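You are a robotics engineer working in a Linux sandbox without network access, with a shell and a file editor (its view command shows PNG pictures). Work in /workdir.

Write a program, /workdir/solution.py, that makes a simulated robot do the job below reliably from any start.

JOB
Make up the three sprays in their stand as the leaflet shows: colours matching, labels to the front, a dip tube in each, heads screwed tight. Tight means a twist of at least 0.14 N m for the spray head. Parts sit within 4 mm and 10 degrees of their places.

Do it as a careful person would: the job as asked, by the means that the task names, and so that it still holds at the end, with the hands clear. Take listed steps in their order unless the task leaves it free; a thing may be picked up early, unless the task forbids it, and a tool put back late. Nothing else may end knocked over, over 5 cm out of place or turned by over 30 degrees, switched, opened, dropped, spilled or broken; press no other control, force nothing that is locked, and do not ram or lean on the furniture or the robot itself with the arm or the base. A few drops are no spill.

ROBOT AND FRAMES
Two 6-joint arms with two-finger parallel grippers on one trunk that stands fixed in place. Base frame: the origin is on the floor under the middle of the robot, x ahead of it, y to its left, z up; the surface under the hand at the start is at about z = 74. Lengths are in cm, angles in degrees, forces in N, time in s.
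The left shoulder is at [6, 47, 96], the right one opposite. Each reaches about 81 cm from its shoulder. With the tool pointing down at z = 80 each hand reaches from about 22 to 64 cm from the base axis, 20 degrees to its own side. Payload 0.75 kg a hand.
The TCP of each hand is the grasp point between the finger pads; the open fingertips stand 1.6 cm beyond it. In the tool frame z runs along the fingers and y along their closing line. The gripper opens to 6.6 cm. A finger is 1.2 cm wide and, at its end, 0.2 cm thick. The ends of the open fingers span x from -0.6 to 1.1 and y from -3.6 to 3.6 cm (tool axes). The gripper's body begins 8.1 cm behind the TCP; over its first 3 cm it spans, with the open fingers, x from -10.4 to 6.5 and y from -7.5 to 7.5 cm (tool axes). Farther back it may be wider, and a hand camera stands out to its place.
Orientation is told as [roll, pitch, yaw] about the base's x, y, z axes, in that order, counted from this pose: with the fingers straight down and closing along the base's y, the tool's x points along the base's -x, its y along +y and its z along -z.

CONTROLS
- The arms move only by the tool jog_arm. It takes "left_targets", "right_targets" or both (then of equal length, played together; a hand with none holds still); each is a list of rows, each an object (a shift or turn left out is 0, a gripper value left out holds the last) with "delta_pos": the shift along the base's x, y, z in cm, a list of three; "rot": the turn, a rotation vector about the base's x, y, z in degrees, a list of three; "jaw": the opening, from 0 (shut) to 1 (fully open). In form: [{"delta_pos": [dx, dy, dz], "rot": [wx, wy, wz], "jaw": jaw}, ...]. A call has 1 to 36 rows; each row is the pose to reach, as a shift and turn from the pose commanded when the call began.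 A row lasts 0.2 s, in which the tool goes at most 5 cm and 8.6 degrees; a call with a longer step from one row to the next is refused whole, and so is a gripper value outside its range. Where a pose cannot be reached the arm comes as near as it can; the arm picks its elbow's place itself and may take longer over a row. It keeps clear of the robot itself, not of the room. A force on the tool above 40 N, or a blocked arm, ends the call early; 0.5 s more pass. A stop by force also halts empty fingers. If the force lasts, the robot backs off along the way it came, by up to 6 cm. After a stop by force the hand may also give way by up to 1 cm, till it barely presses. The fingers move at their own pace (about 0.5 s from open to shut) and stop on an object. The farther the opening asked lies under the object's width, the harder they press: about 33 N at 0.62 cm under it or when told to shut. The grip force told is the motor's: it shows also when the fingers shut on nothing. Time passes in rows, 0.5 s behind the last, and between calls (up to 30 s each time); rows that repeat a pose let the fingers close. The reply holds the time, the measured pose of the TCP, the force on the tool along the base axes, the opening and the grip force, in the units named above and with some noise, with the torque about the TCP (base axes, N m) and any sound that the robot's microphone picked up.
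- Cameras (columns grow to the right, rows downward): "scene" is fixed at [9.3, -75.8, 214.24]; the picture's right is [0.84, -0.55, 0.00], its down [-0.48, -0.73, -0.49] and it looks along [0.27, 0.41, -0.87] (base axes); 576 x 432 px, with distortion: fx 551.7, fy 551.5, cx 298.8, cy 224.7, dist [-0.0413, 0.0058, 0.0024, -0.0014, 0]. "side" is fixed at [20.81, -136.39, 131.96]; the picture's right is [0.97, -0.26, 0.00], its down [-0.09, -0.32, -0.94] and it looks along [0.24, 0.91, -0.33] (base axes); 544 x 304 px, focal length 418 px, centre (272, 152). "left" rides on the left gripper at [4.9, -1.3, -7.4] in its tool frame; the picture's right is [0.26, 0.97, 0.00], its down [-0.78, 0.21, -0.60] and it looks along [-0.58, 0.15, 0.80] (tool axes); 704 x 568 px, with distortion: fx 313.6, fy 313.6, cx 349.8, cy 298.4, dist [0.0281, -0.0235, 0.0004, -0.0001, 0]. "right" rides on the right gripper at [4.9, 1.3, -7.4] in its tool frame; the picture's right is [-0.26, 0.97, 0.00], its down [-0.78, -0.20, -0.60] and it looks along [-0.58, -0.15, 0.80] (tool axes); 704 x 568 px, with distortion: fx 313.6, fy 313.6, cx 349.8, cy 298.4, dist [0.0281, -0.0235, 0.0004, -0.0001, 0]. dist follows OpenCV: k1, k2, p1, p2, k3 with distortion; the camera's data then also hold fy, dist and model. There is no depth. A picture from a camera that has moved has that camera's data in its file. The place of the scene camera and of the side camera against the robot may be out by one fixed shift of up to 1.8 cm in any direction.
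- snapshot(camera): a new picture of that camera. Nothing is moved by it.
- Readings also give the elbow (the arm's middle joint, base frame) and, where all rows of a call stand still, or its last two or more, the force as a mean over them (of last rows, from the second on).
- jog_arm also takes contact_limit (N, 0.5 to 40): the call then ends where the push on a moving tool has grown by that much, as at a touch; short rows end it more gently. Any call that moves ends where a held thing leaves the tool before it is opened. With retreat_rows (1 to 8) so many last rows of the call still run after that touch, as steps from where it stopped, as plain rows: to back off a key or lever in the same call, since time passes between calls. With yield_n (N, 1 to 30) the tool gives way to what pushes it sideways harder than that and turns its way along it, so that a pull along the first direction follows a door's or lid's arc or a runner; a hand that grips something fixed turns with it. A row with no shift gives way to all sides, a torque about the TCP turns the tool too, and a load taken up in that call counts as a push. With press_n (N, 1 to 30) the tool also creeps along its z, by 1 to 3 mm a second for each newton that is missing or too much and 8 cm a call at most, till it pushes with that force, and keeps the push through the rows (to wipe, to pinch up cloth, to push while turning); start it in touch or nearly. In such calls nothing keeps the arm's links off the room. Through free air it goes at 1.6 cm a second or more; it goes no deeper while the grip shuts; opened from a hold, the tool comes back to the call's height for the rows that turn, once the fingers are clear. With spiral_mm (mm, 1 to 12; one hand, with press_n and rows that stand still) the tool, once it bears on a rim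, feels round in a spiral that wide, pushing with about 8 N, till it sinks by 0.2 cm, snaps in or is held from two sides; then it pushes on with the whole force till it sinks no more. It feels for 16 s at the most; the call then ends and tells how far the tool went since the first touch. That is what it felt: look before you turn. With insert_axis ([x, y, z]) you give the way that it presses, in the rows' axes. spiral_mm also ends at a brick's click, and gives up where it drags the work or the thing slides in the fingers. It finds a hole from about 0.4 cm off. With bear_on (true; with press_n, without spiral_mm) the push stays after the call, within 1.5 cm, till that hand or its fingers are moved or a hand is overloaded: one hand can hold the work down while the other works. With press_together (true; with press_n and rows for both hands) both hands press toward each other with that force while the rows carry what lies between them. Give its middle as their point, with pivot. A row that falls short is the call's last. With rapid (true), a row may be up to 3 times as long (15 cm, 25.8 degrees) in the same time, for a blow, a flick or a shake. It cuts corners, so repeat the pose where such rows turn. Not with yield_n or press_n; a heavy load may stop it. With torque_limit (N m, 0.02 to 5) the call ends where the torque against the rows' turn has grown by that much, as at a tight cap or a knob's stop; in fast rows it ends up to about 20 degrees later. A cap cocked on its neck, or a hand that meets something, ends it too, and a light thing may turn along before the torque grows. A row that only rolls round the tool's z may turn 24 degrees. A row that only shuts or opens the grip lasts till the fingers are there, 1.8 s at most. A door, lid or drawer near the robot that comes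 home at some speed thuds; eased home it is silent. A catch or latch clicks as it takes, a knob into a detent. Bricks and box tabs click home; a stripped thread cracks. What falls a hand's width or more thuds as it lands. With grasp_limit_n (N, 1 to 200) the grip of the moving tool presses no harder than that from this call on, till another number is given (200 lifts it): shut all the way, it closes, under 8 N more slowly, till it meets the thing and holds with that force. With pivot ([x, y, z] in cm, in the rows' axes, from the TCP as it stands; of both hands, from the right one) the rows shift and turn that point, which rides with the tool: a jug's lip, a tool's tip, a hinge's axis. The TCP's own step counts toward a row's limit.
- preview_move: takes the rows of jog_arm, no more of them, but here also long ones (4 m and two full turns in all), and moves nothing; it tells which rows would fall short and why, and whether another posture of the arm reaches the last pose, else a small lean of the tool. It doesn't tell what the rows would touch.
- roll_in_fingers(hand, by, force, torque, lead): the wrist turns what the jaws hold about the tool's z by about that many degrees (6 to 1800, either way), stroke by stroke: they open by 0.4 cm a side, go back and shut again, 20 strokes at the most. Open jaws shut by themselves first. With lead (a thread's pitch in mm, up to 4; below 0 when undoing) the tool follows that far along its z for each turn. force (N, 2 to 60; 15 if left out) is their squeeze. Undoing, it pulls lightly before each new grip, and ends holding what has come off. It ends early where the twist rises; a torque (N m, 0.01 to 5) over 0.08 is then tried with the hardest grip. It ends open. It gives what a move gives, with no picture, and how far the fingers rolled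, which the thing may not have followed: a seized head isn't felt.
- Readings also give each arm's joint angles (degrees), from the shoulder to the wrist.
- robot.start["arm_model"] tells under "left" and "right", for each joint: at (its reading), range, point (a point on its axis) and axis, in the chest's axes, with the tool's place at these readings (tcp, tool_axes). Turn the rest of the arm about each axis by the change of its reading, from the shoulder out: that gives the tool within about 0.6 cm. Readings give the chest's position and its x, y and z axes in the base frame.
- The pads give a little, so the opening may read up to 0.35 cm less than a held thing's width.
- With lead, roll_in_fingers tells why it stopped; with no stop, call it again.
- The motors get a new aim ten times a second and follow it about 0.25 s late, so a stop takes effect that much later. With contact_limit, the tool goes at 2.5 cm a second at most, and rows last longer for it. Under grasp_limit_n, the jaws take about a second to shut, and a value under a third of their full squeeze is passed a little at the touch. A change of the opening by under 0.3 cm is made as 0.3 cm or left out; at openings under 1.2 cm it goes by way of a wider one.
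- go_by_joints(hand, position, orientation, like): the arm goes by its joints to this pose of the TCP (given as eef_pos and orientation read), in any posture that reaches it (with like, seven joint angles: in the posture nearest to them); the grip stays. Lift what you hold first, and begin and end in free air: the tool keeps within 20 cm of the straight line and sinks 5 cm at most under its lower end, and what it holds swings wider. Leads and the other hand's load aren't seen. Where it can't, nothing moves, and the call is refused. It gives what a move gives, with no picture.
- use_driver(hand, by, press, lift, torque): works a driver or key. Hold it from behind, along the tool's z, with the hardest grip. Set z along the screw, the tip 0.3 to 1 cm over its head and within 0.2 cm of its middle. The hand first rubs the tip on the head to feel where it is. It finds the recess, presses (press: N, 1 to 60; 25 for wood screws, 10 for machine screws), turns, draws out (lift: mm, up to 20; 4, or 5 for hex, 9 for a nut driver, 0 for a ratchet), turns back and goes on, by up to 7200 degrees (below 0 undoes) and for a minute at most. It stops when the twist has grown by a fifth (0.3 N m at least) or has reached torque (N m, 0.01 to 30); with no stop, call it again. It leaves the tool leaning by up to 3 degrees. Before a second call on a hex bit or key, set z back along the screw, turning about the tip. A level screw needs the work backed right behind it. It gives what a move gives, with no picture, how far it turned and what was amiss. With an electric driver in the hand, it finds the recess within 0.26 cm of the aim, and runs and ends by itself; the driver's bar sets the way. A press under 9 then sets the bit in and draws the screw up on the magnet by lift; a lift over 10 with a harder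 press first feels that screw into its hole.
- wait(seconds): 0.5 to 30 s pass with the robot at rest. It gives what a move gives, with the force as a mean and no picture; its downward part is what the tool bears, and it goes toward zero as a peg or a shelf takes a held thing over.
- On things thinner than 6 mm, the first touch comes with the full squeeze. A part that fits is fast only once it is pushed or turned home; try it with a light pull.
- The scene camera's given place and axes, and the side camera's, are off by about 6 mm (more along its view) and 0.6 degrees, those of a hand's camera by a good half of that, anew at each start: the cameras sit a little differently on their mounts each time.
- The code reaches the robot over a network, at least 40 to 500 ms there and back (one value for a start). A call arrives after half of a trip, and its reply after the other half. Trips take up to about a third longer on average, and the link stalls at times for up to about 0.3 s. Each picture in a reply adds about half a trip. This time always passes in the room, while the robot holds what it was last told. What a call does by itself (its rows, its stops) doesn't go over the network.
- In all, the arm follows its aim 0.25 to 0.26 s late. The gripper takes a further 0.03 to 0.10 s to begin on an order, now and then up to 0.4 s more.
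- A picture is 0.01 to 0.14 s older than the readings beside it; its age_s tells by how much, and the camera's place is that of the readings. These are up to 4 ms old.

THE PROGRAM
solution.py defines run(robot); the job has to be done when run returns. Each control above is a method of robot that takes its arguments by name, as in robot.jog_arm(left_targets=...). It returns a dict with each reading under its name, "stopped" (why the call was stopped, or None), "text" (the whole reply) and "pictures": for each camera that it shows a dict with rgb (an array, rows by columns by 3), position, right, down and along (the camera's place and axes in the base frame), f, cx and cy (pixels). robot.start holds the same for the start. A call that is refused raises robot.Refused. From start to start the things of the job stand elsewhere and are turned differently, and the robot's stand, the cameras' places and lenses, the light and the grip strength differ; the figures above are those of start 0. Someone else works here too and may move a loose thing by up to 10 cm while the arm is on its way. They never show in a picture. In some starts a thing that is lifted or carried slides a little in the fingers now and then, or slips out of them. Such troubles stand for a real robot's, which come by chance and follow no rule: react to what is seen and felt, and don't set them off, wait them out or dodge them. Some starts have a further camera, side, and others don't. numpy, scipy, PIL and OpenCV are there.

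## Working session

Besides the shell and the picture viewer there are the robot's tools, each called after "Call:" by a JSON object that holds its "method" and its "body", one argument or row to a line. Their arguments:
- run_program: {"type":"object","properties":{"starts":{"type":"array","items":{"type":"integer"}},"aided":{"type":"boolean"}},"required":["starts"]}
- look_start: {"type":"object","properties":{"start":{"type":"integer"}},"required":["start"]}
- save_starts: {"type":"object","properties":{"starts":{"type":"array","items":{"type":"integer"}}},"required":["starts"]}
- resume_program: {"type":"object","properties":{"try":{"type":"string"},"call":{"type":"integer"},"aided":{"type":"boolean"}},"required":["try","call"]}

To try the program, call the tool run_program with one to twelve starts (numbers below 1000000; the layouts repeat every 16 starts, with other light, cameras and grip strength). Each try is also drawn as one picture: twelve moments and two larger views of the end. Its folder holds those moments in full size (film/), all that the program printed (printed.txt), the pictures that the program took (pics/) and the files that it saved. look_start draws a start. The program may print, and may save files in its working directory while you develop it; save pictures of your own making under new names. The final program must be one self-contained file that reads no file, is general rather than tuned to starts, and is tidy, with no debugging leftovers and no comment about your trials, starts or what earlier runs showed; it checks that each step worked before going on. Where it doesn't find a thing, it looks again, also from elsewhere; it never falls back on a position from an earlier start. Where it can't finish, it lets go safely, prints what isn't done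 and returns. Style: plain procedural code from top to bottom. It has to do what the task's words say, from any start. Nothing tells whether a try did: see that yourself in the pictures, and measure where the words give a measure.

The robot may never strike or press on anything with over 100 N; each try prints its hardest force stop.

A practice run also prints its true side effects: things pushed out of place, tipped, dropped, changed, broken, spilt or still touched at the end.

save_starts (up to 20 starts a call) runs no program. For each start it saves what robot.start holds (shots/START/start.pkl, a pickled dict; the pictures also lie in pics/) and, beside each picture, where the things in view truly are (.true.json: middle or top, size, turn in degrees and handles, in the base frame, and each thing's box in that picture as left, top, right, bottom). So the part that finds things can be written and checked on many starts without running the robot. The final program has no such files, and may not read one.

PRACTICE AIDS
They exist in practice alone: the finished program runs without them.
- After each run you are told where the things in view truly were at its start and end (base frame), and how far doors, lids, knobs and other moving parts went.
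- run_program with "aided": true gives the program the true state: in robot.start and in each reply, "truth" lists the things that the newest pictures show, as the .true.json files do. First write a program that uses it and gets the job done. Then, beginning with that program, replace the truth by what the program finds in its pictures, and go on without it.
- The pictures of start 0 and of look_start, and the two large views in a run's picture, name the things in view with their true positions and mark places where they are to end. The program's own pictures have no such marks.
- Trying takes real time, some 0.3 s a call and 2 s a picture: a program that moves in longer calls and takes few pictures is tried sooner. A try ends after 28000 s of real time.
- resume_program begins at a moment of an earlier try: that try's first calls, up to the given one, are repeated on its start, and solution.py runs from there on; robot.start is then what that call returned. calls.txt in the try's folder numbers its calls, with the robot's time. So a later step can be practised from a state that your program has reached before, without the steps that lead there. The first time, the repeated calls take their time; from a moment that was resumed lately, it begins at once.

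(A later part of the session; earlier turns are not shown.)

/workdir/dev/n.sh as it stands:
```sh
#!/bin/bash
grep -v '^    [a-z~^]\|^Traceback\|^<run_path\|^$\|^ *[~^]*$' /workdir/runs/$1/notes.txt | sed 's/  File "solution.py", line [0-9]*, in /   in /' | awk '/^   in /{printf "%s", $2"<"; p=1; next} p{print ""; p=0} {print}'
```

Call:
{"method": "run_program", "body": {
  "starts": [136,137,138,139,140,141,142,143,144,145,146,148],
  "aided": true
}}

```text
start 136: the program ran to its end; ended at 1239 s after 866 calls; force stops 3, the hardest at 69 N; side effects: refill pink head is still touched; picture: runs/025_start136/film.png
truly, at the start (base frame, cm): spray stand middle [51.4, -4.4, 76.1], turned -82.0 degrees; refill bottle middle [45.4, 18.7, 81.9], turned 12.0 degrees; dip tube middle [51.4, 33.4, 82.0], turned 96.0 degrees; refill bottle middle [38.5, 34.8, 81.9], turned -2.0 degrees; dip tube middle [52.2, 25.9, 82.0], turned 96.0 degrees; refill bottle middle [46.5, 31.5, 81.9], turned -68.0 degrees; dip tube middle [53.3, 18.8, 82.0], turned 96.0 degrees; spray head middle [41.9, -43.6, 79.7], turned -16.0 degrees; spray head middle [46.1, -29.0, 79.7], turned -16.0 degrees; spray head middle [45.9, -36.9, 79.7], turned -16.0 degrees; bottle and tube board middle [46.8, 25.5, 77.0], turned -84.0 degrees; spray head board middle [45.8, -36.9, 75.7], turned -106.0 degrees
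truly, at the end (base frame, cm): spray stand middle [42.8, -10.3, 76.1], turned -47.0 degrees; refill bottle middle [35.1, -2.2, 82.3], turned -46.0 degrees; dip tube middle [43.0, -10.3, 83.4], turned 155.0 degrees; refill bottle middle [42.9, -10.3, 82.3], turned -42.0 degrees; dip tube middle [36.2, -17.5, 82.5], turned -63.0 degrees; refill bottle middle [35.8, -17.6, 81.5], turned -66.0 degrees; dip tube middle [35.1, -2.2, 83.4], turned -146.0 degrees; spray head middle [41.9, -43.7, 79.7], turned -16.0 degrees; spray head middle [40.8, -35.5, 78.1], turned -53.0 degrees; spray head middle [39.0, -17.1, 90.8], turned -164.0 degrees; spray head board middle [45.8, -36.9, 75.7], turned -106.0 degrees; bottle and tube board middle [46.9, 25.5, 77.0], turned -84.0 degrees
c47 t102 TROUBLE the stand is not where it was
c291 t431 TROUBLE STAGED dip tube 1 at [30.28 12.06]
c532 t742 TROUBLE STAGED pink head at [ 33.86 -31.91]
c631 t872 TROUBLE the pink bottle is not where it was
c648 t894 TROUBLE the dip tube 2 is not to be seen
c677 t936 TROUBLE the green head is not to be seen
c706 t982 TROUBLE the green head is not to be seen
c710 t995 TROUBLE the right hand was stopped on its way
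c739 t1032 TROUBLE the green head is not to be seen
c768 t1077 TROUBLE the green head is not to be seen
c772 t1091 TROUBLE the right hand was stopped on its way
c801 t1131 TROUBLE the green head is not to be seen
c830 t1178 TROUBLE the green head is not to be seen
c859 t1223 TROUBLE the green head is not to be seen
c866 t1239 TROUBLE the right hand was stopped on its way
Not done: the blue head is not screwed tight; the green head is not screwed tight; the pink bottle is not in its pocket with its label to the front; the pink bottle has no dip tube; the pink head is not screwed tight.
end t1239 cpu224 calls866 pics246

start 137: the program ran to its end; ended at 1806 s after 1059 calls; force stops 3, the hardest at 68 N; side effects: refill blue head is still touched; picture: runs/025_start137/film.png
truly, at the start (base frame, cm): spray stand middle [43.2, -25.0, 76.1], turned 151.0 degrees; refill bottle middle [41.0, 1.8, 81.9], turned 25.0 degrees; dip tube middle [53.8, 16.3, 82.0], turned 85.0 degrees; refill bottle middle [44.8, 30.6, 75.9], turned -8.0 degrees; dip tube middle [53.1, 8.8, 82.0], turned 85.0 degrees; refill bottle middle [31.0, -1.0, 75.9], turned -88.0 degrees; dip tube middle [52.8, 1.6, 82.0], turned 85.0 degrees; spray head middle [37.7, -58.5, 79.7], turned 21.0 degrees; spray head middle [32.2, -44.3, 79.7], turned 21.0 degrees; spray head middle [36.8, -50.7, 79.7], turned 21.0 degrees; spray head board middle [36.7, -50.7, 75.7], turned -69.0 degrees; bottle and tube board middle [47.8, 9.4, 77.0], turned -95.0 degrees
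truly, at the end (base frame, cm): spray stand middle [39.4, -11.7, 76.1], turned 124.0 degrees; refill bottle middle [37.0, -24.4, 81.5], turned 119.0 degrees; dip tube middle [37.4, -24.3, 82.5], turned 119.0 degrees; refill bottle middle [39.4, -11.7, 82.3], turned 122.0 degrees; dip tube middle [33.3, -2.5, 83.4], turned -162.0 degrees; refill bottle middle [33.2, -2.5, 82.3], turned 127.0 degrees; dip tube middle [39.4, -11.8, 83.4], turned -82.0 degrees; spray head middle [40.3, -23.8, 90.7], turned -164.0 degrees; spray head middle [32.2, -44.3, 79.7], turned 21.0 degrees; spray head middle [36.8, -50.7, 79.7], turned 21.0 degrees; spray head board middle [36.7, -50.7, 75.7], turned -69.0 degrees; bottle and tube board middle [47.8, 9.4, 77.0], turned -95.0 degrees
c139 t295 TROUBLE the stand is not where it was
c484 t856 TROUBLE STAGED dip tube 2 at [37.4   7.79]
c746 t1286 TROUBLE STAGED blue head at [ 47.1  -40.97]
c843 t1441 TROUBLE the blue bottle is not where it was
c864 t1475 TROUBLE the stand is not where it was
c885 t1508 TROUBLE the stand is not where it was
c911 t1549 TROUBLE the blue bottle is not where it was
c915 t1557 TROUBLE the right hand was stopped on its way
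c932 t1581 TROUBLE the blue bottle is not to be seen
c961 t1630 TROUBLE the blue bottle is not to be seen
c965 t1642 TROUBLE the right hand was stopped on its way
c994 t1687 TROUBLE the blue bottle is not to be seen
c1023 t1739 TROUBLE the blue bottle is not to be seen
c1052 t1789 TROUBLE the blue bottle is not to be seen
c1059 t1805 TROUBLE the right hand was stopped on its way
Not done: the blue bottle is not in its pocket with its label to the front; the blue bottle has no dip tube; the blue head is not screwed tight; the green head is not screwed tight; the pink head is not screwed tight.
end t1805 cpu276 calls1059 pics296

start 138: the program ran to its end; ended at 1415 s after 1057 calls; force stops 3, the hardest at 62 N; side effects: refill green head is still touched; picture: runs/025_start138/film.png
truly, at the start (base frame, cm): spray stand middle [49.5, -0.4, 76.1], turned -84.0 degrees; refill bottle middle [28.8, 13.5, 75.9], turned -74.0 degrees; dip tube middle [48.2, 38.4, 82.0], turned 95.0 degrees; refill bottle middle [39.4, 41.5, 81.9], turned 119.0 degrees; dip tube middle [48.8, 31.0, 82.0], turned 95.0 degrees; refill bottle middle [44.2, 32.2, 81.9], turned 93.0 degrees; dip tube middle [49.6, 23.8, 82.0], turned 95.0 degrees; spray head middle [45.0, -43.1, 79.7], turned 26.0 degrees; spray head middle [38.4, -29.4, 79.7], turned 26.0 degrees; spray head middle [43.5, -35.4, 79.7], turned 26.0 degrees; bottle and tube board middle [43.4, 30.7, 77.0], turned -85.0 degrees; spray head board middle [43.4, -35.5, 75.7], turned -64.0 degrees
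truly, at the end (base frame, cm): spray stand middle [40.7, -9.0, 76.1], turned -44.0 degrees; refill bottle middle [32.6, -1.1, 82.3], turned -40.0 degrees; dip tube middle [34.4, -13.1, 82.4], turned -141.0 degrees; refill bottle middle [34.4, -13.2, 81.3], turned 87.0 degrees; dip tube middle [48.7, -16.8, 83.4], turned 97.0 degrees; refill bottle middle [48.7, -16.7, 82.3], turned -45.0 degrees; dip tube middle [32.6, -1.2, 83.4], turned -113.0 degrees; spray head middle [45.0, -43.2, 79.7], turned 26.0 degrees; spray head middle [35.4, -12.4, 91.1], turned -135.0 degrees; spray head middle [31.3, -22.7, 75.6], turned 156.0 degrees; spray head board middle [43.3, -35.5, 75.7], turned -64.0 degrees; bottle and tube board middle [43.4, 30.7, 77.0], turned -85.0 degrees
c336 t462 TROUBLE STAGED dip tube 1 at [43.17  6.15]
c591 t781 TROUBLE STAGED pink head at [ 30.21 -22.91]
c640 t845 TROUBLE the right hand met something
c684 t905 TROUBLE STAGED green head at [ 29.   -31.58]
c826 t1077 TROUBLE the green bottle is not where it was
c852 t1113 TROUBLE the green bottle is not where it was
c869 t1136 TROUBLE the green bottle is not to be seen
c898 t1181 TROUBLE the green bottle is not to be seen
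c901 t1186 TROUBLE there is no room to put the green head down
c930 t1227 TROUBLE the green bottle is not to be seen
c933 t1232 TROUBLE GIVEN UP pink head
c959 t1268 TROUBLE the green bottle is not to be seen
c963 t1277 TROUBLE the right hand was stopped on its way
c992 t1316 TROUBLE the green bottle is not to be seen
c1021 t1361 TROUBLE the green bottle is not to be seen
c1050 t1402 TROUBLE the green bottle is not to be seen
c1057 t1415 TROUBLE the right hand was stopped on its way
Not done: the blue head is not screwed tight; the green bottle is not in its pocket with its label to the front; the green bottle has no dip tube; the green head is not screwed tight; the pink head is not screwed tight.
end t1415 cpu227 calls1057 pics296

start 139: the program ran to its end; ended at 1469 s after 954 calls; force stops 0; side effects: none; picture: runs/025_start139/film.png
truly, at the start (base frame, cm): spray stand middle [45.7, -6.4, 76.1], turned 38.0 degrees; refill bottle middle [34.1, 15.3, 81.9], turned -40.0 degrees; dip tube middle [40.4, 30.5, 82.0], turned 93.0 degrees; refill bottle middle [29.0, 32.4, 81.9], turned 128.0 degrees; dip tube middle [40.8, 23.0, 82.0], turned 93.0 degrees; refill bottle middle [31.6, 22.7, 81.9], turned 8.0 degrees; dip tube middle [41.4, 15.8, 82.0], turned 93.0 degrees; spray head middle [39.0, -43.2, 79.7], turned -21.0 degrees; spray head middle [44.4, -29.0, 79.7], turned -21.0 degrees; spray head middle [43.5, -36.8, 79.7], turned -21.0 degrees; bottle and tube board middle [35.4, 22.9, 77.0], turned -87.0 degrees
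truly, at the end (base frame, cm): spray stand middle [28.8, -13.6, 76.1], turned 75.0 degrees; refill bottle middle [25.9, -24.3, 82.3], turned 69.0 degrees; dip tube middle [28.8, -13.4, 83.4], turned 121.0 degrees; refill bottle middle [28.9, -13.5, 82.3], turned 69.0 degrees; dip tube middle [26.0, -24.2, 83.4], turned -93.0 degrees; refill bottle middle [31.8, -2.7, 82.3], turned 69.0 degrees; dip tube middle [31.9, -2.6, 83.4], turned -101.0 degrees; spray head middle [25.6, -25.1, 91.3], turned 73.0 degrees; spray head middle [28.6, -14.3, 91.3], turned 73.0 degrees; spray head middle [31.6, -3.5, 91.3], turned 73.0 degrees; spray head board middle [43.3, -36.8, 75.7], turned -111.0 degrees; bottle and tube board middle [35.4, 23.3, 77.0], turned -87.0 degrees
c49 t103 TROUBLE the fingers did not close on the stand
c286 t460 TROUBLE STAGED dip tube 3 at [44.9   0.89]
c552 t822 TROUBLE STAGED blue head at [ 35.44 -49.64]
c712 t1069 TROUBLE STAGED green head at [ 39.46 -19.02]
The three sprays are made up.
end t1469 cpu172 calls954 pics241

start 140: the program ran to its end; ended at 1737 s after 972 calls; force stops 0; side effects: none; picture: runs/025_start140/film.png
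truly, at the start (base frame, cm): spray stand middle [47.4, -6.4, 76.1], turned -94.0 degrees; refill bottle middle [47.0, 16.2, 81.9], turned -116.0 degrees; dip tube middle [53.6, 32.1, 82.0], turned 86.0 degrees; refill bottle middle [40.7, 33.4, 81.9], turned 2.0 degrees; dip tube middle [53.0, 24.6, 82.0], turned 86.0 degrees; refill bottle middle [43.9, 25.3, 81.9], turned 1.0 degrees; dip tube middle [52.8, 17.3, 82.0], turned 86.0 degrees; spray head middle [36.4, -46.1, 79.7], turned -8.0 degrees; spray head middle [38.5, -31.1, 79.7], turned -8.0 degrees; spray head middle [39.4, -38.9, 79.7], turned -8.0 degrees; spray head board middle [39.3, -38.9, 75.7], turned -98.0 degrees; bottle and tube board middle [47.7, 25.1, 77.0], turned -94.0 degrees
truly, at the end (base frame, cm): spray stand middle [29.4, -9.3, 76.1], turned -94.0 degrees; refill bottle middle [30.2, 1.9, 82.3], turned -99.0 degrees; dip tube middle [28.6, -20.6, 83.4], turned -111.0 degrees; refill bottle middle [29.4, -9.3, 82.3], turned -100.0 degrees; dip tube middle [30.3, 2.0, 83.4], turned -58.0 degrees; refill bottle middle [28.6, -20.5, 82.3], turned -100.0 degrees; dip tube middle [29.4, -9.4, 83.4], turned 43.0 degrees; spray head middle [30.3, 2.7, 91.3], turned -97.0 degrees; spray head middle [29.4, -8.4, 91.3], turned -92.0 degrees; spray head middle [28.6, -19.6, 91.3], turned -95.0 degrees; spray head board middle [39.2, -38.9, 75.7], turned -98.0 degrees; bottle and tube board middle [47.7, 25.1, 77.0], turned -94.0 degrees
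c281 t501 TROUBLE STAGED dip tube 2 at [41.85  5.18]
c307 t545 TROUBLE the dip tube 2 is not to be seen
c542 t954 TROUBLE STAGED pink head at [ 44.51 -55.07]
c697 t1236 TROUBLE STAGED green head at [ 44.23 -18.3 ]
The three sprays are made up.
end t1736 cpu194 calls972 pics254

start 141: the program ran to its end; ended at 2171 s after 1167 calls; force stops 0; side effects: none; picture: runs/025_start141/film.png
truly, at the start (base frame, cm): spray stand middle [42.4, -6.0, 76.1], turned -94.0 degrees; refill bottle middle [35.2, 15.5, 81.9], turned -95.0 degrees; dip tube middle [47.1, 31.2, 82.0], turned 86.0 degrees; refill bottle middle [40.0, 35.0, 81.9], turned 140.0 degrees; dip tube middle [46.6, 23.7, 82.0], turned 86.0 degrees; refill bottle middle [37.4, 24.5, 81.9], turned 1.0 degrees; dip tube middle [46.3, 16.5, 82.0], turned 86.0 degrees; spray head middle [37.8, -47.0, 79.7], turned 17.0 degrees; spray head middle [33.5, -32.5, 79.7], turned 17.0 degrees; spray head middle [37.6, -39.2, 79.7], turned 17.0 degrees; bottle and tube board middle [41.2, 24.2, 77.0], turned -94.0 degrees; spray head board middle [37.4, -39.2, 75.7], turned -73.0 degrees
truly, at the end (base frame, cm): spray stand middle [32.0, -9.3, 76.1], turned -71.0 degrees; refill bottle middle [28.4, 1.2, 82.3], turned -77.0 degrees; dip tube middle [32.0, -9.4, 83.4], turned -123.0 degrees; refill bottle middle [32.0, -9.3, 82.3], turned -77.0 degrees; dip tube middle [35.5, -19.9, 83.4], turned 99.0 degrees; refill bottle middle [35.6, -19.9, 82.3], turned 103.0 degrees; dip tube middle [28.4, 1.2, 83.4], turned 10.0 degrees; spray head middle [28.1, 2.1, 91.3], turned -71.0 degrees; spray head middle [31.8, -8.4, 91.3], turned -76.0 degrees; spray head middle [35.3, -19.0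, 91.3], turned -73.0 degrees; spray head board middle [37.4, -39.2, 75.7], turned -73.0 degrees; bottle and tube board middle [41.2, 24.2, 77.0], turned -94.0 degrees; spray leaflet middle [65.1, -44.3, 87.3], turned -100.0 degrees
c30 t82 TROUBLE the stand is not where it was
c126 t275 TROUBLE the stand is not where it was
c147 t310 TROUBLE the stand is not where it was
c168 t346 TROUBLE the stand is not where it was
c306 t590 TROUBLE STAGED dip tube 1 at [49.2   6.98]
c565 t1056 TROUBLE STAGED pink head at [ 45.73 -19.83]
c666 t1232 TROUBLE the pink bottle is not where it was
c783 t1469 TROUBLE STAGED green head at [ 45.53 -14.21]
c872 t1615 TROUBLE the fingers did not close on the green head
c917 t1688 TROUBLE there is no room for the right hand
The three sprays are made up.
end t2171 cpu215 calls1167 pics312

start 142: the program ran to its end; ended at 1909 s after 1202 calls; force stops 0; side effects: none; picture: runs/025_start142/film.png
truly, at the start (base frame, cm): spray stand middle [45.7, -2.3, 76.1], turned 14.0 degrees; refill bottle middle [35.3, 19.7, 81.9], turned -13.0 degrees; dip tube middle [42.7, 35.8, 82.0], turned 97.0 degrees; refill bottle middle [31.1, 38.4, 81.9], turned -157.0 degrees; dip tube middle [43.6, 28.3, 82.0], turned 97.0 degrees; refill bottle middle [33.1, 31.0, 81.9], turned 98.0 degrees; dip tube middle [44.7, 21.1, 82.0], turned 97.0 degrees; spray head middle [39.6, -39.1, 79.7], turned 18.0 degrees; spray head middle [34.9, -24.6, 79.7], turned 18.0 degrees; spray head middle [39.2, -31.2, 79.7], turned 18.0 degrees; spray head board middle [39.0, -31.3, 75.7], turned -72.0 degrees; bottle and tube board middle [38.2, 27.8, 77.0], turned -83.0 degrees
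truly, at the end (base frame, cm): spray stand middle [35.3, -8.2, 76.1], turned -25.0 degrees; refill bottle middle [25.2, -3.4, 82.3], turned -23.0 degrees; dip tube middle [37.5, -39.6, 77.0], turned -126.0 degrees; refill bottle middle [36.1, -39.3, 77.8], turned -124.0 degrees; dip tube middle [45.4, -13.0, 83.4], turned -32.0 degrees; refill bottle middle [45.4, -13.0, 82.3], turned -25.0 degrees; dip tube middle [42.9, 6.4, 74.8], turned -126.0 degrees; spray head middle [23.1, -35.9, 76.4], turned 39.0 degrees; spray head middle [44.2, -44.7, 78.3], turned 146.0 degrees; spray head middle [44.9, -0.3, 75.6], turned 83.0 degrees; spray head board middle [28.6, -33.8, 75.7], turned -71.0 degrees; bottle and tube board middle [38.2, 27.8, 77.0], turned -83.0 degrees
c248 t415 TROUBLE STAGED dip tube 3 at [42.08  7.08]
c275 t456 TROUBLE the dip tube 3 is not to be seen
c302 t510 TROUBLE the dip tube 3 is not to be seen
c526 t853 TROUBLE the dip tube 3 is not where it was
c558 t906 TROUBLE the dip tube 3 is not where it was
c590 t961 TROUBLE the dip tube 3 is not where it was
c593 t966 TROUBLE GIVEN UP dip tube 3
c633 t1028 TROUBLE STAGED pink head at [46.75 -0.64]
c661 t1070 TROUBLE the pink head is not to be seen
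c704 t1155 TROUBLE STAGED green head at [ 30.04 -16.07]
c861 t1374 TROUBLE the green bottle is not where it was
c887 t1416 TROUBLE the green bottle is not where it was
c913 t1454 TROUBLE the green bottle is not where it was
c930 t1479 TROUBLE the dip tube 1 is not to be seen
c964 t1533 TROUBLE the green head is not to be seen
c965 t1544 TROUBLE GIVEN UP pink head
c965 t1544 TROUBLE GIVEN UP green head
c1013 t1610 TROUBLE the fingers did not close on the green bottle
c1056 t1675 TROUBLE the fingers did not close on the green bottle
c1104 t1741 TROUBLE the fingers did not close on the green bottle
c1136 t1794 TROUBLE the green bottle is not where it was
c1167 t1847 TROUBLE the green bottle is not where it was
c1198 t1900 TROUBLE the green bottle is not where it was
Not done: the blue bottle has no dip tube; the blue head is not screwed tight; the green bottle is not in its pocket with its label to the front; the green head is not screwed tight; the pink head is not screwed tight.
end t1909 cpu265 calls1202 pics332

start 143: the program ran to its end; ended at 1336 s after 975 calls; force stops 0; side effects: none; picture: runs/025_start143/film.png
truly, at the start (base frame, cm): spray stand middle [42.5, -7.5, 76.1], turned -97.0 degrees; refill bottle middle [33.2, 13.5, 81.9], turned -127.0 degrees; dip tube middle [47.3, 30.1, 82.0], turned 83.0 degrees; refill bottle middle [41.2, 33.0, 81.9], turned 173.0 degrees; dip tube middle [46.4, 22.7, 82.0], turned 83.0 degrees; refill bottle middle [39.3, 23.7, 81.9], turned -59.0 degrees; dip tube middle [45.8, 15.4, 82.0], turned 83.0 degrees; spray head middle [32.5, -51.6, 79.7], turned -9.0 degrees; spray head middle [35.0, -36.6, 79.7], turned -9.0 degrees; spray head middle [35.8, -44.5, 79.7], turned -9.0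 degrees; spray head board middle [35.6, -44.4, 75.7], turned -99.0 degrees; spray leaflet middle [62.2, -39.3, 87.3], turned -106.0 degrees; bottle and tube board middle [41.1, 23.4, 77.0], turned -97.0 degrees
truly, at the end (base frame, cm): spray stand middle [28.9, -9.9, 76.1], turned -101.0 degrees; refill bottle middle [31.0, 1.2, 82.3], turned -106.0 degrees; dip tube middle [28.8, -9.9, 83.4], turned -71.0 degrees; refill bottle middle [28.9, -9.9, 82.3], turned -107.0 degrees; dip tube middle [26.8, -20.7, 83.4], turned 43.0 degrees; refill bottle middle [26.7, -20.8, 82.3], turned -107.0 degrees; dip tube middle [30.9, 1.2, 83.4], turned -80.0 degrees; spray head middle [31.2, 2.0, 91.3], turned -101.0 degrees; spray head middle [29.1, -9.0, 91.3], turned -104.0 degrees; spray head middle [26.9, -19.9, 91.3], turned -103.0 degrees; spray head board middle [35.5, -44.4, 75.7], turned -100.0 degrees; bottle and tube board middle [41.0, 23.4, 77.0], turned -97.0 degrees; spray leaflet middle [62.3, -39.3, 87.3], turned -106.0 degrees
c276 t358 TROUBLE STAGED dip tube 3 at [48.8  14.88]
c495 t646 TROUBLE STAGED pink head at [ 47.29 -33.45]
c694 t927 TROUBLE STAGED green head at [ 36.25 -20.13]
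The three sprays are made up.
end t1336 cpu175 calls975 pics253

start 144: the program ran to its end; ended at 1367 s after 881 calls; force stops 0; side effects: none; picture: runs/025_start144/film.png
truly, at the start (base frame, cm): spray stand middle [45.6, -13.0, 76.1], turned -88.0 degrees; refill bottle middle [40.7, 10.7, 81.9], turned 176.0 degrees; dip tube middle [45.9, 26.6, 82.0], turned 92.0 degrees; refill bottle middle [39.0, 29.7, 81.9], turned -164.0 degrees; dip tube middle [46.2, 19.1, 82.0], turned 92.0 degrees; refill bottle middle [37.0, 18.9, 81.9], turned 7.0 degrees; dip tube middle [46.7, 11.9, 82.0], turned 92.0 degrees; spray head middle [33.7, -51.6, 79.7], turned -34.0 degrees; spray head middle [42.1, -39.0, 79.7], turned -34.0 degrees; spray head middle [39.6, -46.4, 79.7], turned -34.0 degrees; bottle and tube board middle [40.8, 19.1, 77.0], turned -88.0 degrees; spray head board middle [39.5, -46.3, 75.7], turned -124.0 degrees; spray leaflet middle [73.0, -42.8, 87.3], turned -76.0 degrees
truly, at the end (base frame, cm): spray stand middle [38.4, -12.1, 76.1], turned -61.0 degrees; refill bottle middle [33.0, -2.3, 82.3], turned -62.0 degrees; dip tube middle [38.4, -12.1, 83.4], turned -10.0 degrees; refill bottle middle [38.3, -12.0, 82.3], turned -64.0 degrees; dip tube middle [43.7, -21.9, 83.4], turned 119.0 degrees; refill bottle middle [43.7, -21.9, 82.3], turned -58.0 degrees; dip tube middle [33.1, -2.4, 83.4], turned -65.0 degrees; spray head middle [33.7, -51.6, 79.7], turned -34.0 degrees; spray head middle [42.1, -39.0, 79.7], turned -34.0 degrees; spray head middle [44.5, -21.5, 92.1], turned -148.0 degrees; spray head board middle [39.4, -46.3, 75.7], turned -124.0 degrees; bottle and tube board middle [40.8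, 19.1, 77.0], turned -88.0 degrees
c83 t158 TROUBLE the pink bottle did not come up with the hand
c279 t439 TROUBLE STAGED dip tube 3 at [53.6  11.98]
c523 t784 TROUBLE STAGED pink head at [ 28.07 -26.04]
c607 t909 TROUBLE the right hand was stopped on its way
c635 t948 TROUBLE the dip tube 2 is not to be seen
c662 t996 TROUBLE the dip tube 2 is not to be seen
c689 t1043 TROUBLE the dip tube 2 is not to be seen
c716 t1089 TROUBLE the dip tube 2 is not to be seen
c743 t1131 TROUBLE the dip tube 2 is not to be seen
c770 t1175 TROUBLE the dip tube 2 is not to be seen
c797 t1222 TROUBLE the dip tube 2 is not to be seen
c824 t1266 TROUBLE the dip tube 2 is not to be seen
c851 t1309 TROUBLE the dip tube 2 is not to be seen
c878 t1356 TROUBLE the dip tube 2 is not to be seen
Not done: the blue head is not screwed tight; the green head is not screwed tight; the pink bottle has no dip tube; the pink head is not screwed tight.
end t1367 cpu210 calls881 pics246

start 145: the program ran to its end; ended at 1769 s after 1188 calls; force stops 3, the hardest at 46 N; side effects: refill green head is still touched; picture: runs/025_start145/film.png
truly, at the start (base frame, cm): spray stand middle [51.3, -7.5, 76.1], turned -96.0 degrees; refill bottle middle [47.5, 17.6, 81.9], turned -25.0 degrees; dip tube middle [58.0, 31.8, 82.0], turned 85.0 degrees; refill bottle middle [44.2, 32.4, 81.9], turned -28.0 degrees; dip tube middle [57.3, 24.4, 82.0], turned 85.0 degrees; refill bottle middle [52.6, 32.6, 81.9], turned -75.0 degrees; dip tube middle [57.0, 17.1, 82.0], turned 85.0 degrees; spray head middle [45.3, -44.6, 79.7], turned 0.0 degrees; spray head middle [45.3, -29.4, 79.7], turned 0.0 degrees; spray head middle [47.3, -37.0, 79.7], turned 0.0 degrees; spray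 head board middle [47.2, -37.0, 75.7], turned -90.0 degrees
truly, at the end (base frame, cm): spray stand middle [31.7, -11.2, 76.1], turned -91.0 degrees; refill bottle middle [32.0, -0.1, 82.3], turned -94.0 degrees; dip tube middle [31.5, -22.4, 83.4], turned -79.0 degrees; refill bottle middle [47.5, -7.6, 81.3], turned 95.0 degrees; dip tube middle [31.8, -0.1, 83.4], turned -49.0 degrees; refill bottle middle [31.4, -22.4, 82.3], turned -97.0 degrees; dip tube middle [47.2, -7.6, 82.4], turned 14.0 degrees; spray head middle [45.3, -44.6, 79.7], turned 0.0 degrees; spray head middle [45.7, -6.3, 90.9], turned -92.0 degrees; spray head middle [31.5, -21.5, 91.3], turned -93.0 degrees; spray head board middle [47.1, -37.0, 75.7], turned -90.0 degrees; bottle and tube board middle [52.0, 25.0, 77.0], turned -95.0 degrees
c30 t73 TROUBLE the stand is not where it was
c288 t453 TROUBLE STAGED dip tube 2 at [43.52 16.91]
c483 t730 TROUBLE the dip tube 2 is not where it was
c518 t781 TROUBLE the dip tube 2 is not where it was
c624 t932 TROUBLE STAGED pink head at [ 41.54 -12.16]
c683 t1013 TROUBLE the pink head did not come up with the hand
c842 t1254 TROUBLE STAGED green head at [ 44.33 -14.23]
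c964 t1434 TROUBLE the green bottle is not where it was
c990 t1472 TROUBLE the green bottle is not where it was
c1016 t1510 TROUBLE the green bottle is not where it was
c1042 t1548 TROUBLE the green bottle is not where it was
c1046 t1555 TROUBLE the right hand was stopped on its way
c1072 t1592 TROUBLE the green bottle is not where it was
c1098 t1630 TROUBLE the green bottle is not where it was
c1102 t1638 TROUBLE the right hand was stopped on its way
c1128 t1674 TROUBLE the green bottle is not where it was
c1154 t1715 TROUBLE the green bottle is not where it was
c1180 t1752 TROUBLE the green bottle is not where it was
c1188 t1769 TROUBLE the right hand was stopped on its way
Not done: the blue head is not screwed tight; the green head is not screwed tight.
end t1769 cpu232 calls1188 pics330

start 146: the program ran to its end; ended at 1400 s after 907 calls; force stops 3, the hardest at 53 N; side effects: refill pink head is still touched; picture: runs/025_start146/film.png
truly, at the start (base frame, cm): spray stand middle [41.8, -18.4, 76.1], turned -88.0 degrees; refill bottle middle [32.6, 2.7, 81.9], turned 86.0 degrees; dip tube middle [45.2, 18.4, 82.0], turned 85.0 degrees; refill bottle middle [36.1, 19.5, 81.9], turned 155.0 degrees; dip tube middle [44.6, 10.9, 82.0], turned 85.0 degrees; refill bottle middle [35.5, 11.8, 81.9], turned 0.0 degrees; dip tube middle [44.3, 3.7, 82.0], turned 85.0 degrees; spray head middle [26.7, -62.4, 79.7], turned -32.0 degrees; spray head middle [34.9, -49.5, 79.7], turned -32.0 degrees; spray head middle [32.5, -57.0, 79.7], turned -32.0 degrees; bottle and tube board middle [39.2, 11.5, 77.0], turned -95.0 degrees; spray leaflet middle [60.9, -56.4, 87.3], turned -91.0 degrees; spray head board middle [32.4,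 -57.0, 75.7], turned -122.0 degrees
truly, at the end (base frame, cm): spray stand middle [32.9, -15.3, 76.1], turned -58.0 degrees; refill bottle middle [27.0, -5.8, 82.3], turned -56.0 degrees; dip tube middle [33.0, -15.4, 83.4], turned 52.0 degrees; refill bottle middle [32.9, -15.4, 82.3], turned -55.0 degrees; dip tube middle [41.2, -6.6, 82.2], turned 145.0 degrees; refill bottle middle [41.3, -6.5, 81.1], turned -4.0 degrees; dip tube middle [26.9, -5.8, 83.4], turned -143.0 degrees; spray head middle [26.7, -62.4, 79.7], turned -32.0 degrees; spray head middle [34.9, -49.5, 79.7], turned -32.0 degrees; spray head middle [42.1, -5.9, 90.9], turned -151.0 degrees; bottle and tube board middle [39.2, 11.5, 77.0], turned -95.0 degrees
c256 t422 TROUBLE STAGED dip tube 3 at [34.72 -2.28]
c526 t821 TROUBLE STAGED pink head at [ 35.07 -37.3 ]
c681 t1041 TROUBLE the pink bottle is not where it was
c707 t1080 TROUBLE the pink bottle is not where it was
c733 t1122 TROUBLE the pink bottle is not where it was
c759 t1160 TROUBLE the pink bottle is not where it was
c763 t1168 TROUBLE the right hand was stopped on its way
c780 t1192 TROUBLE the dip tube 2 is not to be seen
c809 t1240 TROUBLE the dip tube 2 is not to be seen
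c813 t1250 TROUBLE the right hand was stopped on its way
c842 t1294 TROUBLE the dip tube 2 is not to be seen
c871 t1340 TROUBLE the dip tube 2 is not to be seen
c900 t1386 TROUBLE the dip tube 2 is not to be seen
c907 t1400 TROUBLE the right hand was stopped on its way
Not done: the blue head is not screwed tight; the green head is not screwed tight; the pink bottle is not in its pocket with its label to the front; the pink bottle has no dip tube; the pink head is not screwed tight.
end t1400 cpu199 calls907 pics257

start 148: the program ran to its end; ended at 1861 s after 1063 calls; force stops 2, the hardest at 50 N; side effects: none; picture: runs/025_start148/film.png
truly, at the start (base frame, cm): spray stand middle [53.0, 9.2, 76.1], turned 11.0 degrees; refill bottle middle [47.7, 21.5, 81.9], turned 0.0 degrees; dip tube middle [53.9, 38.4, 82.0], turned 90.0 degrees; refill bottle middle [40.7, 40.7, 81.9], turned 88.0 degrees; dip tube middle [53.9, 30.9, 82.0], turned 90.0 degrees; refill bottle middle [47.6, 28.7, 81.9], turned 59.0 degrees; dip tube middle [54.2, 23.7, 82.0], turned 90.0 degrees; spray head middle [51.0, -39.7, 79.7], turned 26.0 degrees; spray head middle [44.4, -26.0, 79.7], turned 26.0 degrees; spray head middle [49.5, -32.0, 79.7], turned 26.0 degrees; bottle and tube board middle [48.5, 31.0, 77.0], turned -90.0 degrees
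truly, at the end (base frame, cm): spray stand middle [33.8, -5.5, 76.1], turned 90.0 degrees; refill bottle middle [33.8, -16.7, 82.3], turned 88.0 degrees; dip tube middle [40.6, -32.3, 77.2], turned -20.0 degrees; refill bottle middle [40.7, -30.8, 78.2], turned -23.0 degrees; dip tube middle [33.9, -16.7, 83.4], turned -82.0 degrees; refill bottle middle [33.8, 5.6, 82.3], turned 91.0 degrees; dip tube middle [33.9, 5.6, 83.4], turned -136.0 degrees; spray head middle [42.3, -4.6, 75.6], turned -1.0 degrees; spray head middle [38.2, -40.3, 78.2], turned 148.0 degrees; spray head middle [45.5, -35.0, 77.2], turned -20.0 degrees; spray head board middle [44.5, -30.7, 75.7], turned -52.0 degrees; bottle and tube board middle [48.5, 31.0, 77.0], turned -90.0 degrees
c261 t498 TROUBLE STAGED dip tube 3 at [53.34  0.85]
c492 t855 TROUBLE STAGED blue head at [ 49.63 -10.97]
c579 t992 TROUBLE there is no room for the right hand
c623 t1070 TROUBLE STAGED green head at [ 35.19 -26.96]
c765 t1300 TROUBLE the green bottle is not where it was
c791 t1344 TROUBLE the green bottle is not where it was
c817 t1388 TROUBLE the green bottle is not where it was
c843 t1433 TROUBLE the green bottle is not where it was
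c877 t1491 TROUBLE the dip tube 1 is not to be seen
c878 t1507 TROUBLE GIVEN UP blue head
c878 t1507 TROUBLE GIVEN UP green head
c904 t1548 TROUBLE the dip tube 1 is not to be seen
c937 t1615 TROUBLE the green bottle is not where it was
c968 t1675 TROUBLE the green bottle is not where it was
c999 t1733 TROUBLE the green bottle is not where it was
c1031 t1792 TROUBLE the green bottle is not where it was
c1060 t1850 TROUBLE the right hand was stopped on its way
Not done: the blue head is not screwed tight; the green bottle is not in its pocket with its label to the front; the green head is not screwed tight; the pink head is not screwed tight.
end t1861 cpu259 calls1063 pics295
```

```bash
cd /workdir; dev/n.sh 025_start141 | cut -c1-190 | grep -v "^   #" | head -120
```

```text
c27 t46 pull right 1 8 [42.43 -6.24] to [28.9  -9.86] yaw -95 cost 8.1 left 0.4 tilt 8
c30 t82 TROUBLE the stand is not where it was
work<next_step<draw_stand_closer<pull<grasp<aim<
c61 t141 pull left 0 5 [36.62 -8.3 ] to [33.04 -9.74] yaw -71 cost 4.4 left 0.0 tilt 0
c74 t168 pulled [-0.72 -0.93  0.  ] [11.4, -8.8, -10.3] 5.06 None
c75 t170 pulled [ 0.74 -0.05  0.  ] [-8.2, 25.0, -2.7] 4.95 None
c81 t178 carry pink bottle left bottle to None [40.  2.] cost 6.8 tilt 8
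c106 t233 lowered pink bottle [ 0.41  0.04  0.23 -0.11 -0.01 -0.09] True
        true [40.1, 2.2, 81.1] y76.0 t0 z[74.0, 88.2] | est-true [-0.07 -0.31 -0.09] y-0.8 t0.4
c111 t241 placed pink bottle [ 0.34  0.02  0.16 -0.11 -0.04 -0.  ]
        true [40.0, 2.2, 81.1] y76.0 t0 z[74.0, 88.2] | est-true [ 0.05 -0.32 -0.  ] y-0.8 t0.3
c111 t241 carry pink bottle right bottle to stand [11.2  0. ] cost 1.2 tilt 15
c126 t275 TROUBLE the stand is not where it was
work<next_step<carry<place<place<lower<
c143 t303 carry pink bottle right bottle to stand [11.2  0. ] cost 0.8 tilt 15
c147 t310 TROUBLE the stand is not where it was
work<next_step<carry<place<place<lower<
c164 t339 carry pink bottle right bottle to stand [11.2  0. ] cost 0.8 tilt 15
c168 t346 TROUBLE the stand is not where it was
work<next_step<carry<place<place<lower<
c185 t373 carry pink bottle right bottle to stand [11.2  0. ] cost 0.8 tilt 15
c206 t406 lowered pink bottle [-0.21 -0.12  0.07 -0.03  0.07 -0.16] True
        true [35.7, -19.9, 82.3] y-70.0 t0 z[75.2, 89.4] | est-true [-0.21 -0.3  -0.16] y-1.8 t0.2
c211 t413 placed pink bottle [ 0.12 -0.01  0.36 -0.04  0.09 -0.01]
        true [35.7, -19.9, 82.3] y-70.0 t0 z[75.2, 89.4] | est-true [-0.23 -0.32 -0.01] y-1.5 t0.2
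c211 t413 carry green bottle left bottle to stand [0. 0.] cost 3.0 tilt 22
c245 t474 lowered green bottle [ 0.15  0.15  0.07  0.18  0.14 -0.04] True
        true [32.2, -9.5, 82.3] y-72.0 t1 z[75.2, 89.5] | est-true [-0.1  -0.26 -0.04] y0.2 t0.3
c250 t481 placed green bottle [-0.02  0.05  0.12  0.07  0.06  0.  ]
        true [32.1, -9.4, 82.3] y-71.0 t0 z[75.2, 89.4] | est-true [-0.09 -0.26  0.01] y-0.7 t0.1
c250 t481 carry blue bottle left bottle to stand [-11.2   0. ] cost 0.0 tilt 0
c281 t538 lowered blue bottle [ 0.35 -0.45 -0.34  0.23 -0.03 -0.  ] True
        true [28.4, 1.1, 82.3] y-70.0 t1 z[75.2, 89.5] | est-true [-0.   -0.27  0.01] y-2.2 t0.6
c286 t546 placed blue bottle [ 0.05  0.07  0.46  0.07 -0.04 -0.  ]
        true [28.4, 1.2, 82.3] y-70.0 t0 z[75.2, 89.4] | est-true [-0.01 -0.28  0.01] y-1.4 t0.2
c286 t546 carry dip tube 1 left tube to blue bottle [0. 0.] cost 7.1 tilt -8
c306 t590 TROUBLE STAGED dip tube 1 at [49.2   6.98]
work<next_step<carry<place<
    STAGED.append(name); stage(hand,name)
stage<
c332 t635 placed dip tube 1 surveyed [47.23  8.69 75.19] lean 85
        true [50.9, 7.1, 74.8] y-118.0 t86 z[73.0, 76.5] | est-true [ 0.09 -0.54 -0.03] y-0.9 t84.9
c332 t635 carry dip tube 2 left tube to blue bottle [0. 0.] cost 7.4 tilt -8
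c370 t708 lowered dip tube 2 [ 0.13 -0.   -0.38  0.04 -0.01  9.52] True
        true [28.5, 1.2, 92.9] y38.0 t0 z[85.7, 100.1] | est-true [-0.06 -0.29 -0.03] y-4.3 t0.1
c376 t717 lowered dip tube 2 [-0.27 -0.08 -0.2  -0.   -0.19 -0.19] True
        true [28.4, 1.1, 83.2] y39.0 t0 z[76.0, 90.4] | est-true [ 0.07 -0.32 -0.05] y-5.0 t0.2
c381 t725 placed dip tube 2 [ 0.12  0.01 -0.22 -0.01 -0.08 -0.  ]
        true [28.4, 1.1, 83.4] y37.0 t0 z[76.2, 90.6] | est-true [ 0.04 -0.26 -0.06] y-3.0 t0.1
c381 t725 carry dip tube 2 right tube to pink bottle [0. 0.] cost 1.2 tilt 8
c409 t783 lowered dip tube 2 [-0.22 -0.06 -0.27  0.06  0.    9.08] True
        true [35.7, -20.0, 92.5] y-69.0 t0 z[85.3, 99.7] | est-true [-0.26 -0.36 -0.09] y-2.9 t0.0
c413 t789 lowered dip tube 2 [ 0.11  0.15 -0.04 -0.03 -0.08 -0.15] True
        true [35.6, -19.9, 83.3] y-69.0 t0 z[76.1, 90.5] | est-true [-0.27 -0.42 -0.11] y-2.6 t0.3
c418 t796 placed dip tube 2 [ 0.12 -0.01 -0.27 -0.01 -0.09 -0.  ]
        true [35.5, -19.9, 83.4] y-69.0 t0 z[76.2, 90.6] | est-true [-0.17 -0.42 -0.07] y-2.8 t0.3
c418 t796 carry dip tube 3 left tube to blue bottle [0. 0.] cost 7.1 tilt 8
c446 t849 lowered dip tube 3 [-0.45 -0.06 -0.24 -0.03 -0.04  9.52] True
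        true [28.4, 1.2, 92.9] y25.0 t0 z[85.7, 100.1] | est-true [-0.03 -0.32 -0.04] y8.8 t0.5
c450 t856 lowered dip tube 3 [ 0.01 -0.02  0.29  0.13  0.15 -0.16] True
        true [28.4, 1.4, 83.3] y25.0 t0 z[76.1, 90.5] | est-true [ 0.05 -0.31 -0.13] y9.2 t0.0
c455 t863 placed dip tube 3 [-0.09  0.04  0.26  0.04  0.07 -0.  ]
        true [28.4, 1.3, 83.4] y30.0 t0 z[76.2, 90.6] | est-true [ 0.02 -0.3  -0.07] y4.2 t0.1
c455 t863 carry dip tube 3 right tube to green bottle [0. 0.] cost 1.1 tilt -15
c480 t911 lowered dip tube 3 [ 0.01  0.11 -0.04 -0.1   0.01  9.09] True
        true [32.0, -9.2, 92.5] y-76.0 t1 z[85.3, 99.7] | est-true [-0.05 -0.48 -0.09] y4.3 t0.4
c484 t917 lowered dip tube 3 [ 0.35 -0.05  0.16  0.21  0.18 -0.13] True
        true [32.2, -9.5, 83.3] y-76.0 t0 z[76.1, 90.5] | est-true [-0.   -0.38 -0.12] y4.6 t0.6
c489 t924 placed dip tube 3 [-0.07  0.19 -0.21  0.13  0.06  0.  ]
        true [32.2, -9.5, 83.4] y-76.0 t0 z[76.2, 90.6] | est-true [-0.09 -0.35 -0.09] y4.2 t0.4
c489 t924 carry dip tube 1 left tube to blue bottle [0. 0.] cost 20.0 tilt -45
c537 t1005 lowered dip tube 1 [ 0.26 -0.08  0.33  0.01  0.1   9.42] True
        true [28.4, 1.3, 92.8] y-20.0 t0 z[85.6, 100.0] | est-true [ 0.07 -0.31 -0.04] y-6.1 t0.2
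c543 t1014 lowered dip tube 1 [-0.62  0.09  0.12 -0.09 -0.21  0.02] True
        true [28.3, 1.2, 83.4] y-20.0 t0 z[76.2, 90.6] | est-true [ 0.01 -0.36 -0.05] y-6.3 t0.7
c548 t1022 placed dip tube 1 [ 0.11 -0.03  0.01 -0.04 -0.08  0.01]
        true [28.4, 1.2, 83.4] y-20.0 t0 z[76.2, 90.6] | est-true [-0.04 -0.35 -0.07] y-6.5 t0.1
c548 t1022 carry pink head right head to pink bottle [0. 0.] cost 0.5 tilt 0
c565 t1056 TROUBLE STAGED pink head at [ 45.73 -19.83]
work<next_step<carry<place<
    STAGED.append(name); stage(hand,name)
stage<
c593 t1103 placed pink head surveyed [ 45.87 -21.85  75.63] lean 94
        true [45.4, -21.0, 75.8] y-18.0 t95 z[73.3, 78.3] | est-true [-0.2  -0.47 -0.1 ] y-1.3 t94.4
c593 t1103 carry pink head right collar to pink bottle [0. 0.] cost 35.8 tilt 60
c640 t1182 lowered pink head [ 0.01  0.09  0.81  0.15 -0.2   0.13] True
        true [36.0, -20.5, 92.2] y99.0 t1 z[88.6, 95.7] | est-true [-0.27 -0.42  0.02] y-0.1 t0.1
c645 t1190 placed pink head [ 0.16 -0.03  1.53 -0.03  0.12  0.03]
        true [35.7, -20.8, 92.1] y100.0 t0 z[88.6, 95.6] | est-true [-0.25 -0.35  0.03] y-0.3 t0.2
c645 t1190 carry pink head right head to pink bottle [0. 0.] cost 0.4 tilt 0
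c666 t1232 TROUBLE the pink bottle is not where it was
next_step<carry<place<place<lower<aim<
c683 t1263 carry pink head right head to pink bottle [0. 0.] cost 0.0 tilt 0
c712 t1306 lowered pink head [ 0.39 -0.18  0.01 -0.02  0.19  0.05] True
        true [35.4, -19.1, 92.1] y-66.0 t0 z[88.6, 95.6] | est-true [-0.24 -0.3   0.05] y-0.9 t0.5
c714 t1316 stroke pink head 52 z 88.70 0.06 
c726 t1342 stroke pink head 229 z 88.53 0.1 
c737 t1366 stroke pink head 410 z 88.26 0.09 
c748 t1391 stroke pink head 590 z 88.05 0.1 
c761 t1415 stroke pink head 676 z 87.87 0.06 
c762 t1415 STOP stopped in row 19 (right hand): the torque grew by the amount asked; the commanded pose is now the measured one
c762 t1421 stroke pink head 730 z 87.85 -0.01 stopped in row 19 (right hand): the torque grew by the amoun
c767 t1428 placed pink head [ 0.46 -0.12 -2.53 -0.03 -0.    0.12] True False False
        true [35.3, -19.0, 91.3] y-73.0 t0 z[87.8, 94.8] | est-true [-0.19 -0.46  0.13] y-1.4 t0.4
c767 t1428 carry green head right head to None [ 48. -22.] cost 10.0 tilt 15
c783 t1469 TROUBLE STAGED green head at [ 45.53 -14.21]
work<next_step<carry<place<
    STAGED.append(name); stage(hand,name)
stage<
c811 t1516 placed green head surveyed [ 47.44 -15.74  75.51] lean 97
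        true [48.3, -15.4, 75.6] y152.0 t98 z[73.4, 77.9] | est-true [-0.14 -0.59 -0.05] y-0.8 t97.1
c811 t1516 carry green head right collar to None [ 50. -13.] cost 39.3 tilt 90
c838 t1563 lowered green head [-0.12 -0.07  0.12 -0.13 -0.23 -0.16] True
        true [51.2, -15.7, 75.6] y-179.0 t97 z[73.4, 77.8] | est-true [-0.24 -0.65  0.03] y-0.9 t95.1
c843 t1570 placed green head [ 0.06  0.05  0.34 -0.21 -0.26 -0.1 ]
        true [51.2, -15.7, 75.6] y-179.0 t98 z[73.4, 77.9] | est-true [-0.16 -0.71  0.07] y-1.1 t94.9
c843 t1570 carry green head right collar to green bottle [0. 0.] cost 22.0 tilt -60
c872 t1615 gap 4.37 [ 0.37 -0.52  0.06 -0.32 -0.13  0.1 ]
c872 t1615 TROUBLE the fingers did not close on the green head
work<next_step<carry<pick<grasp<
```

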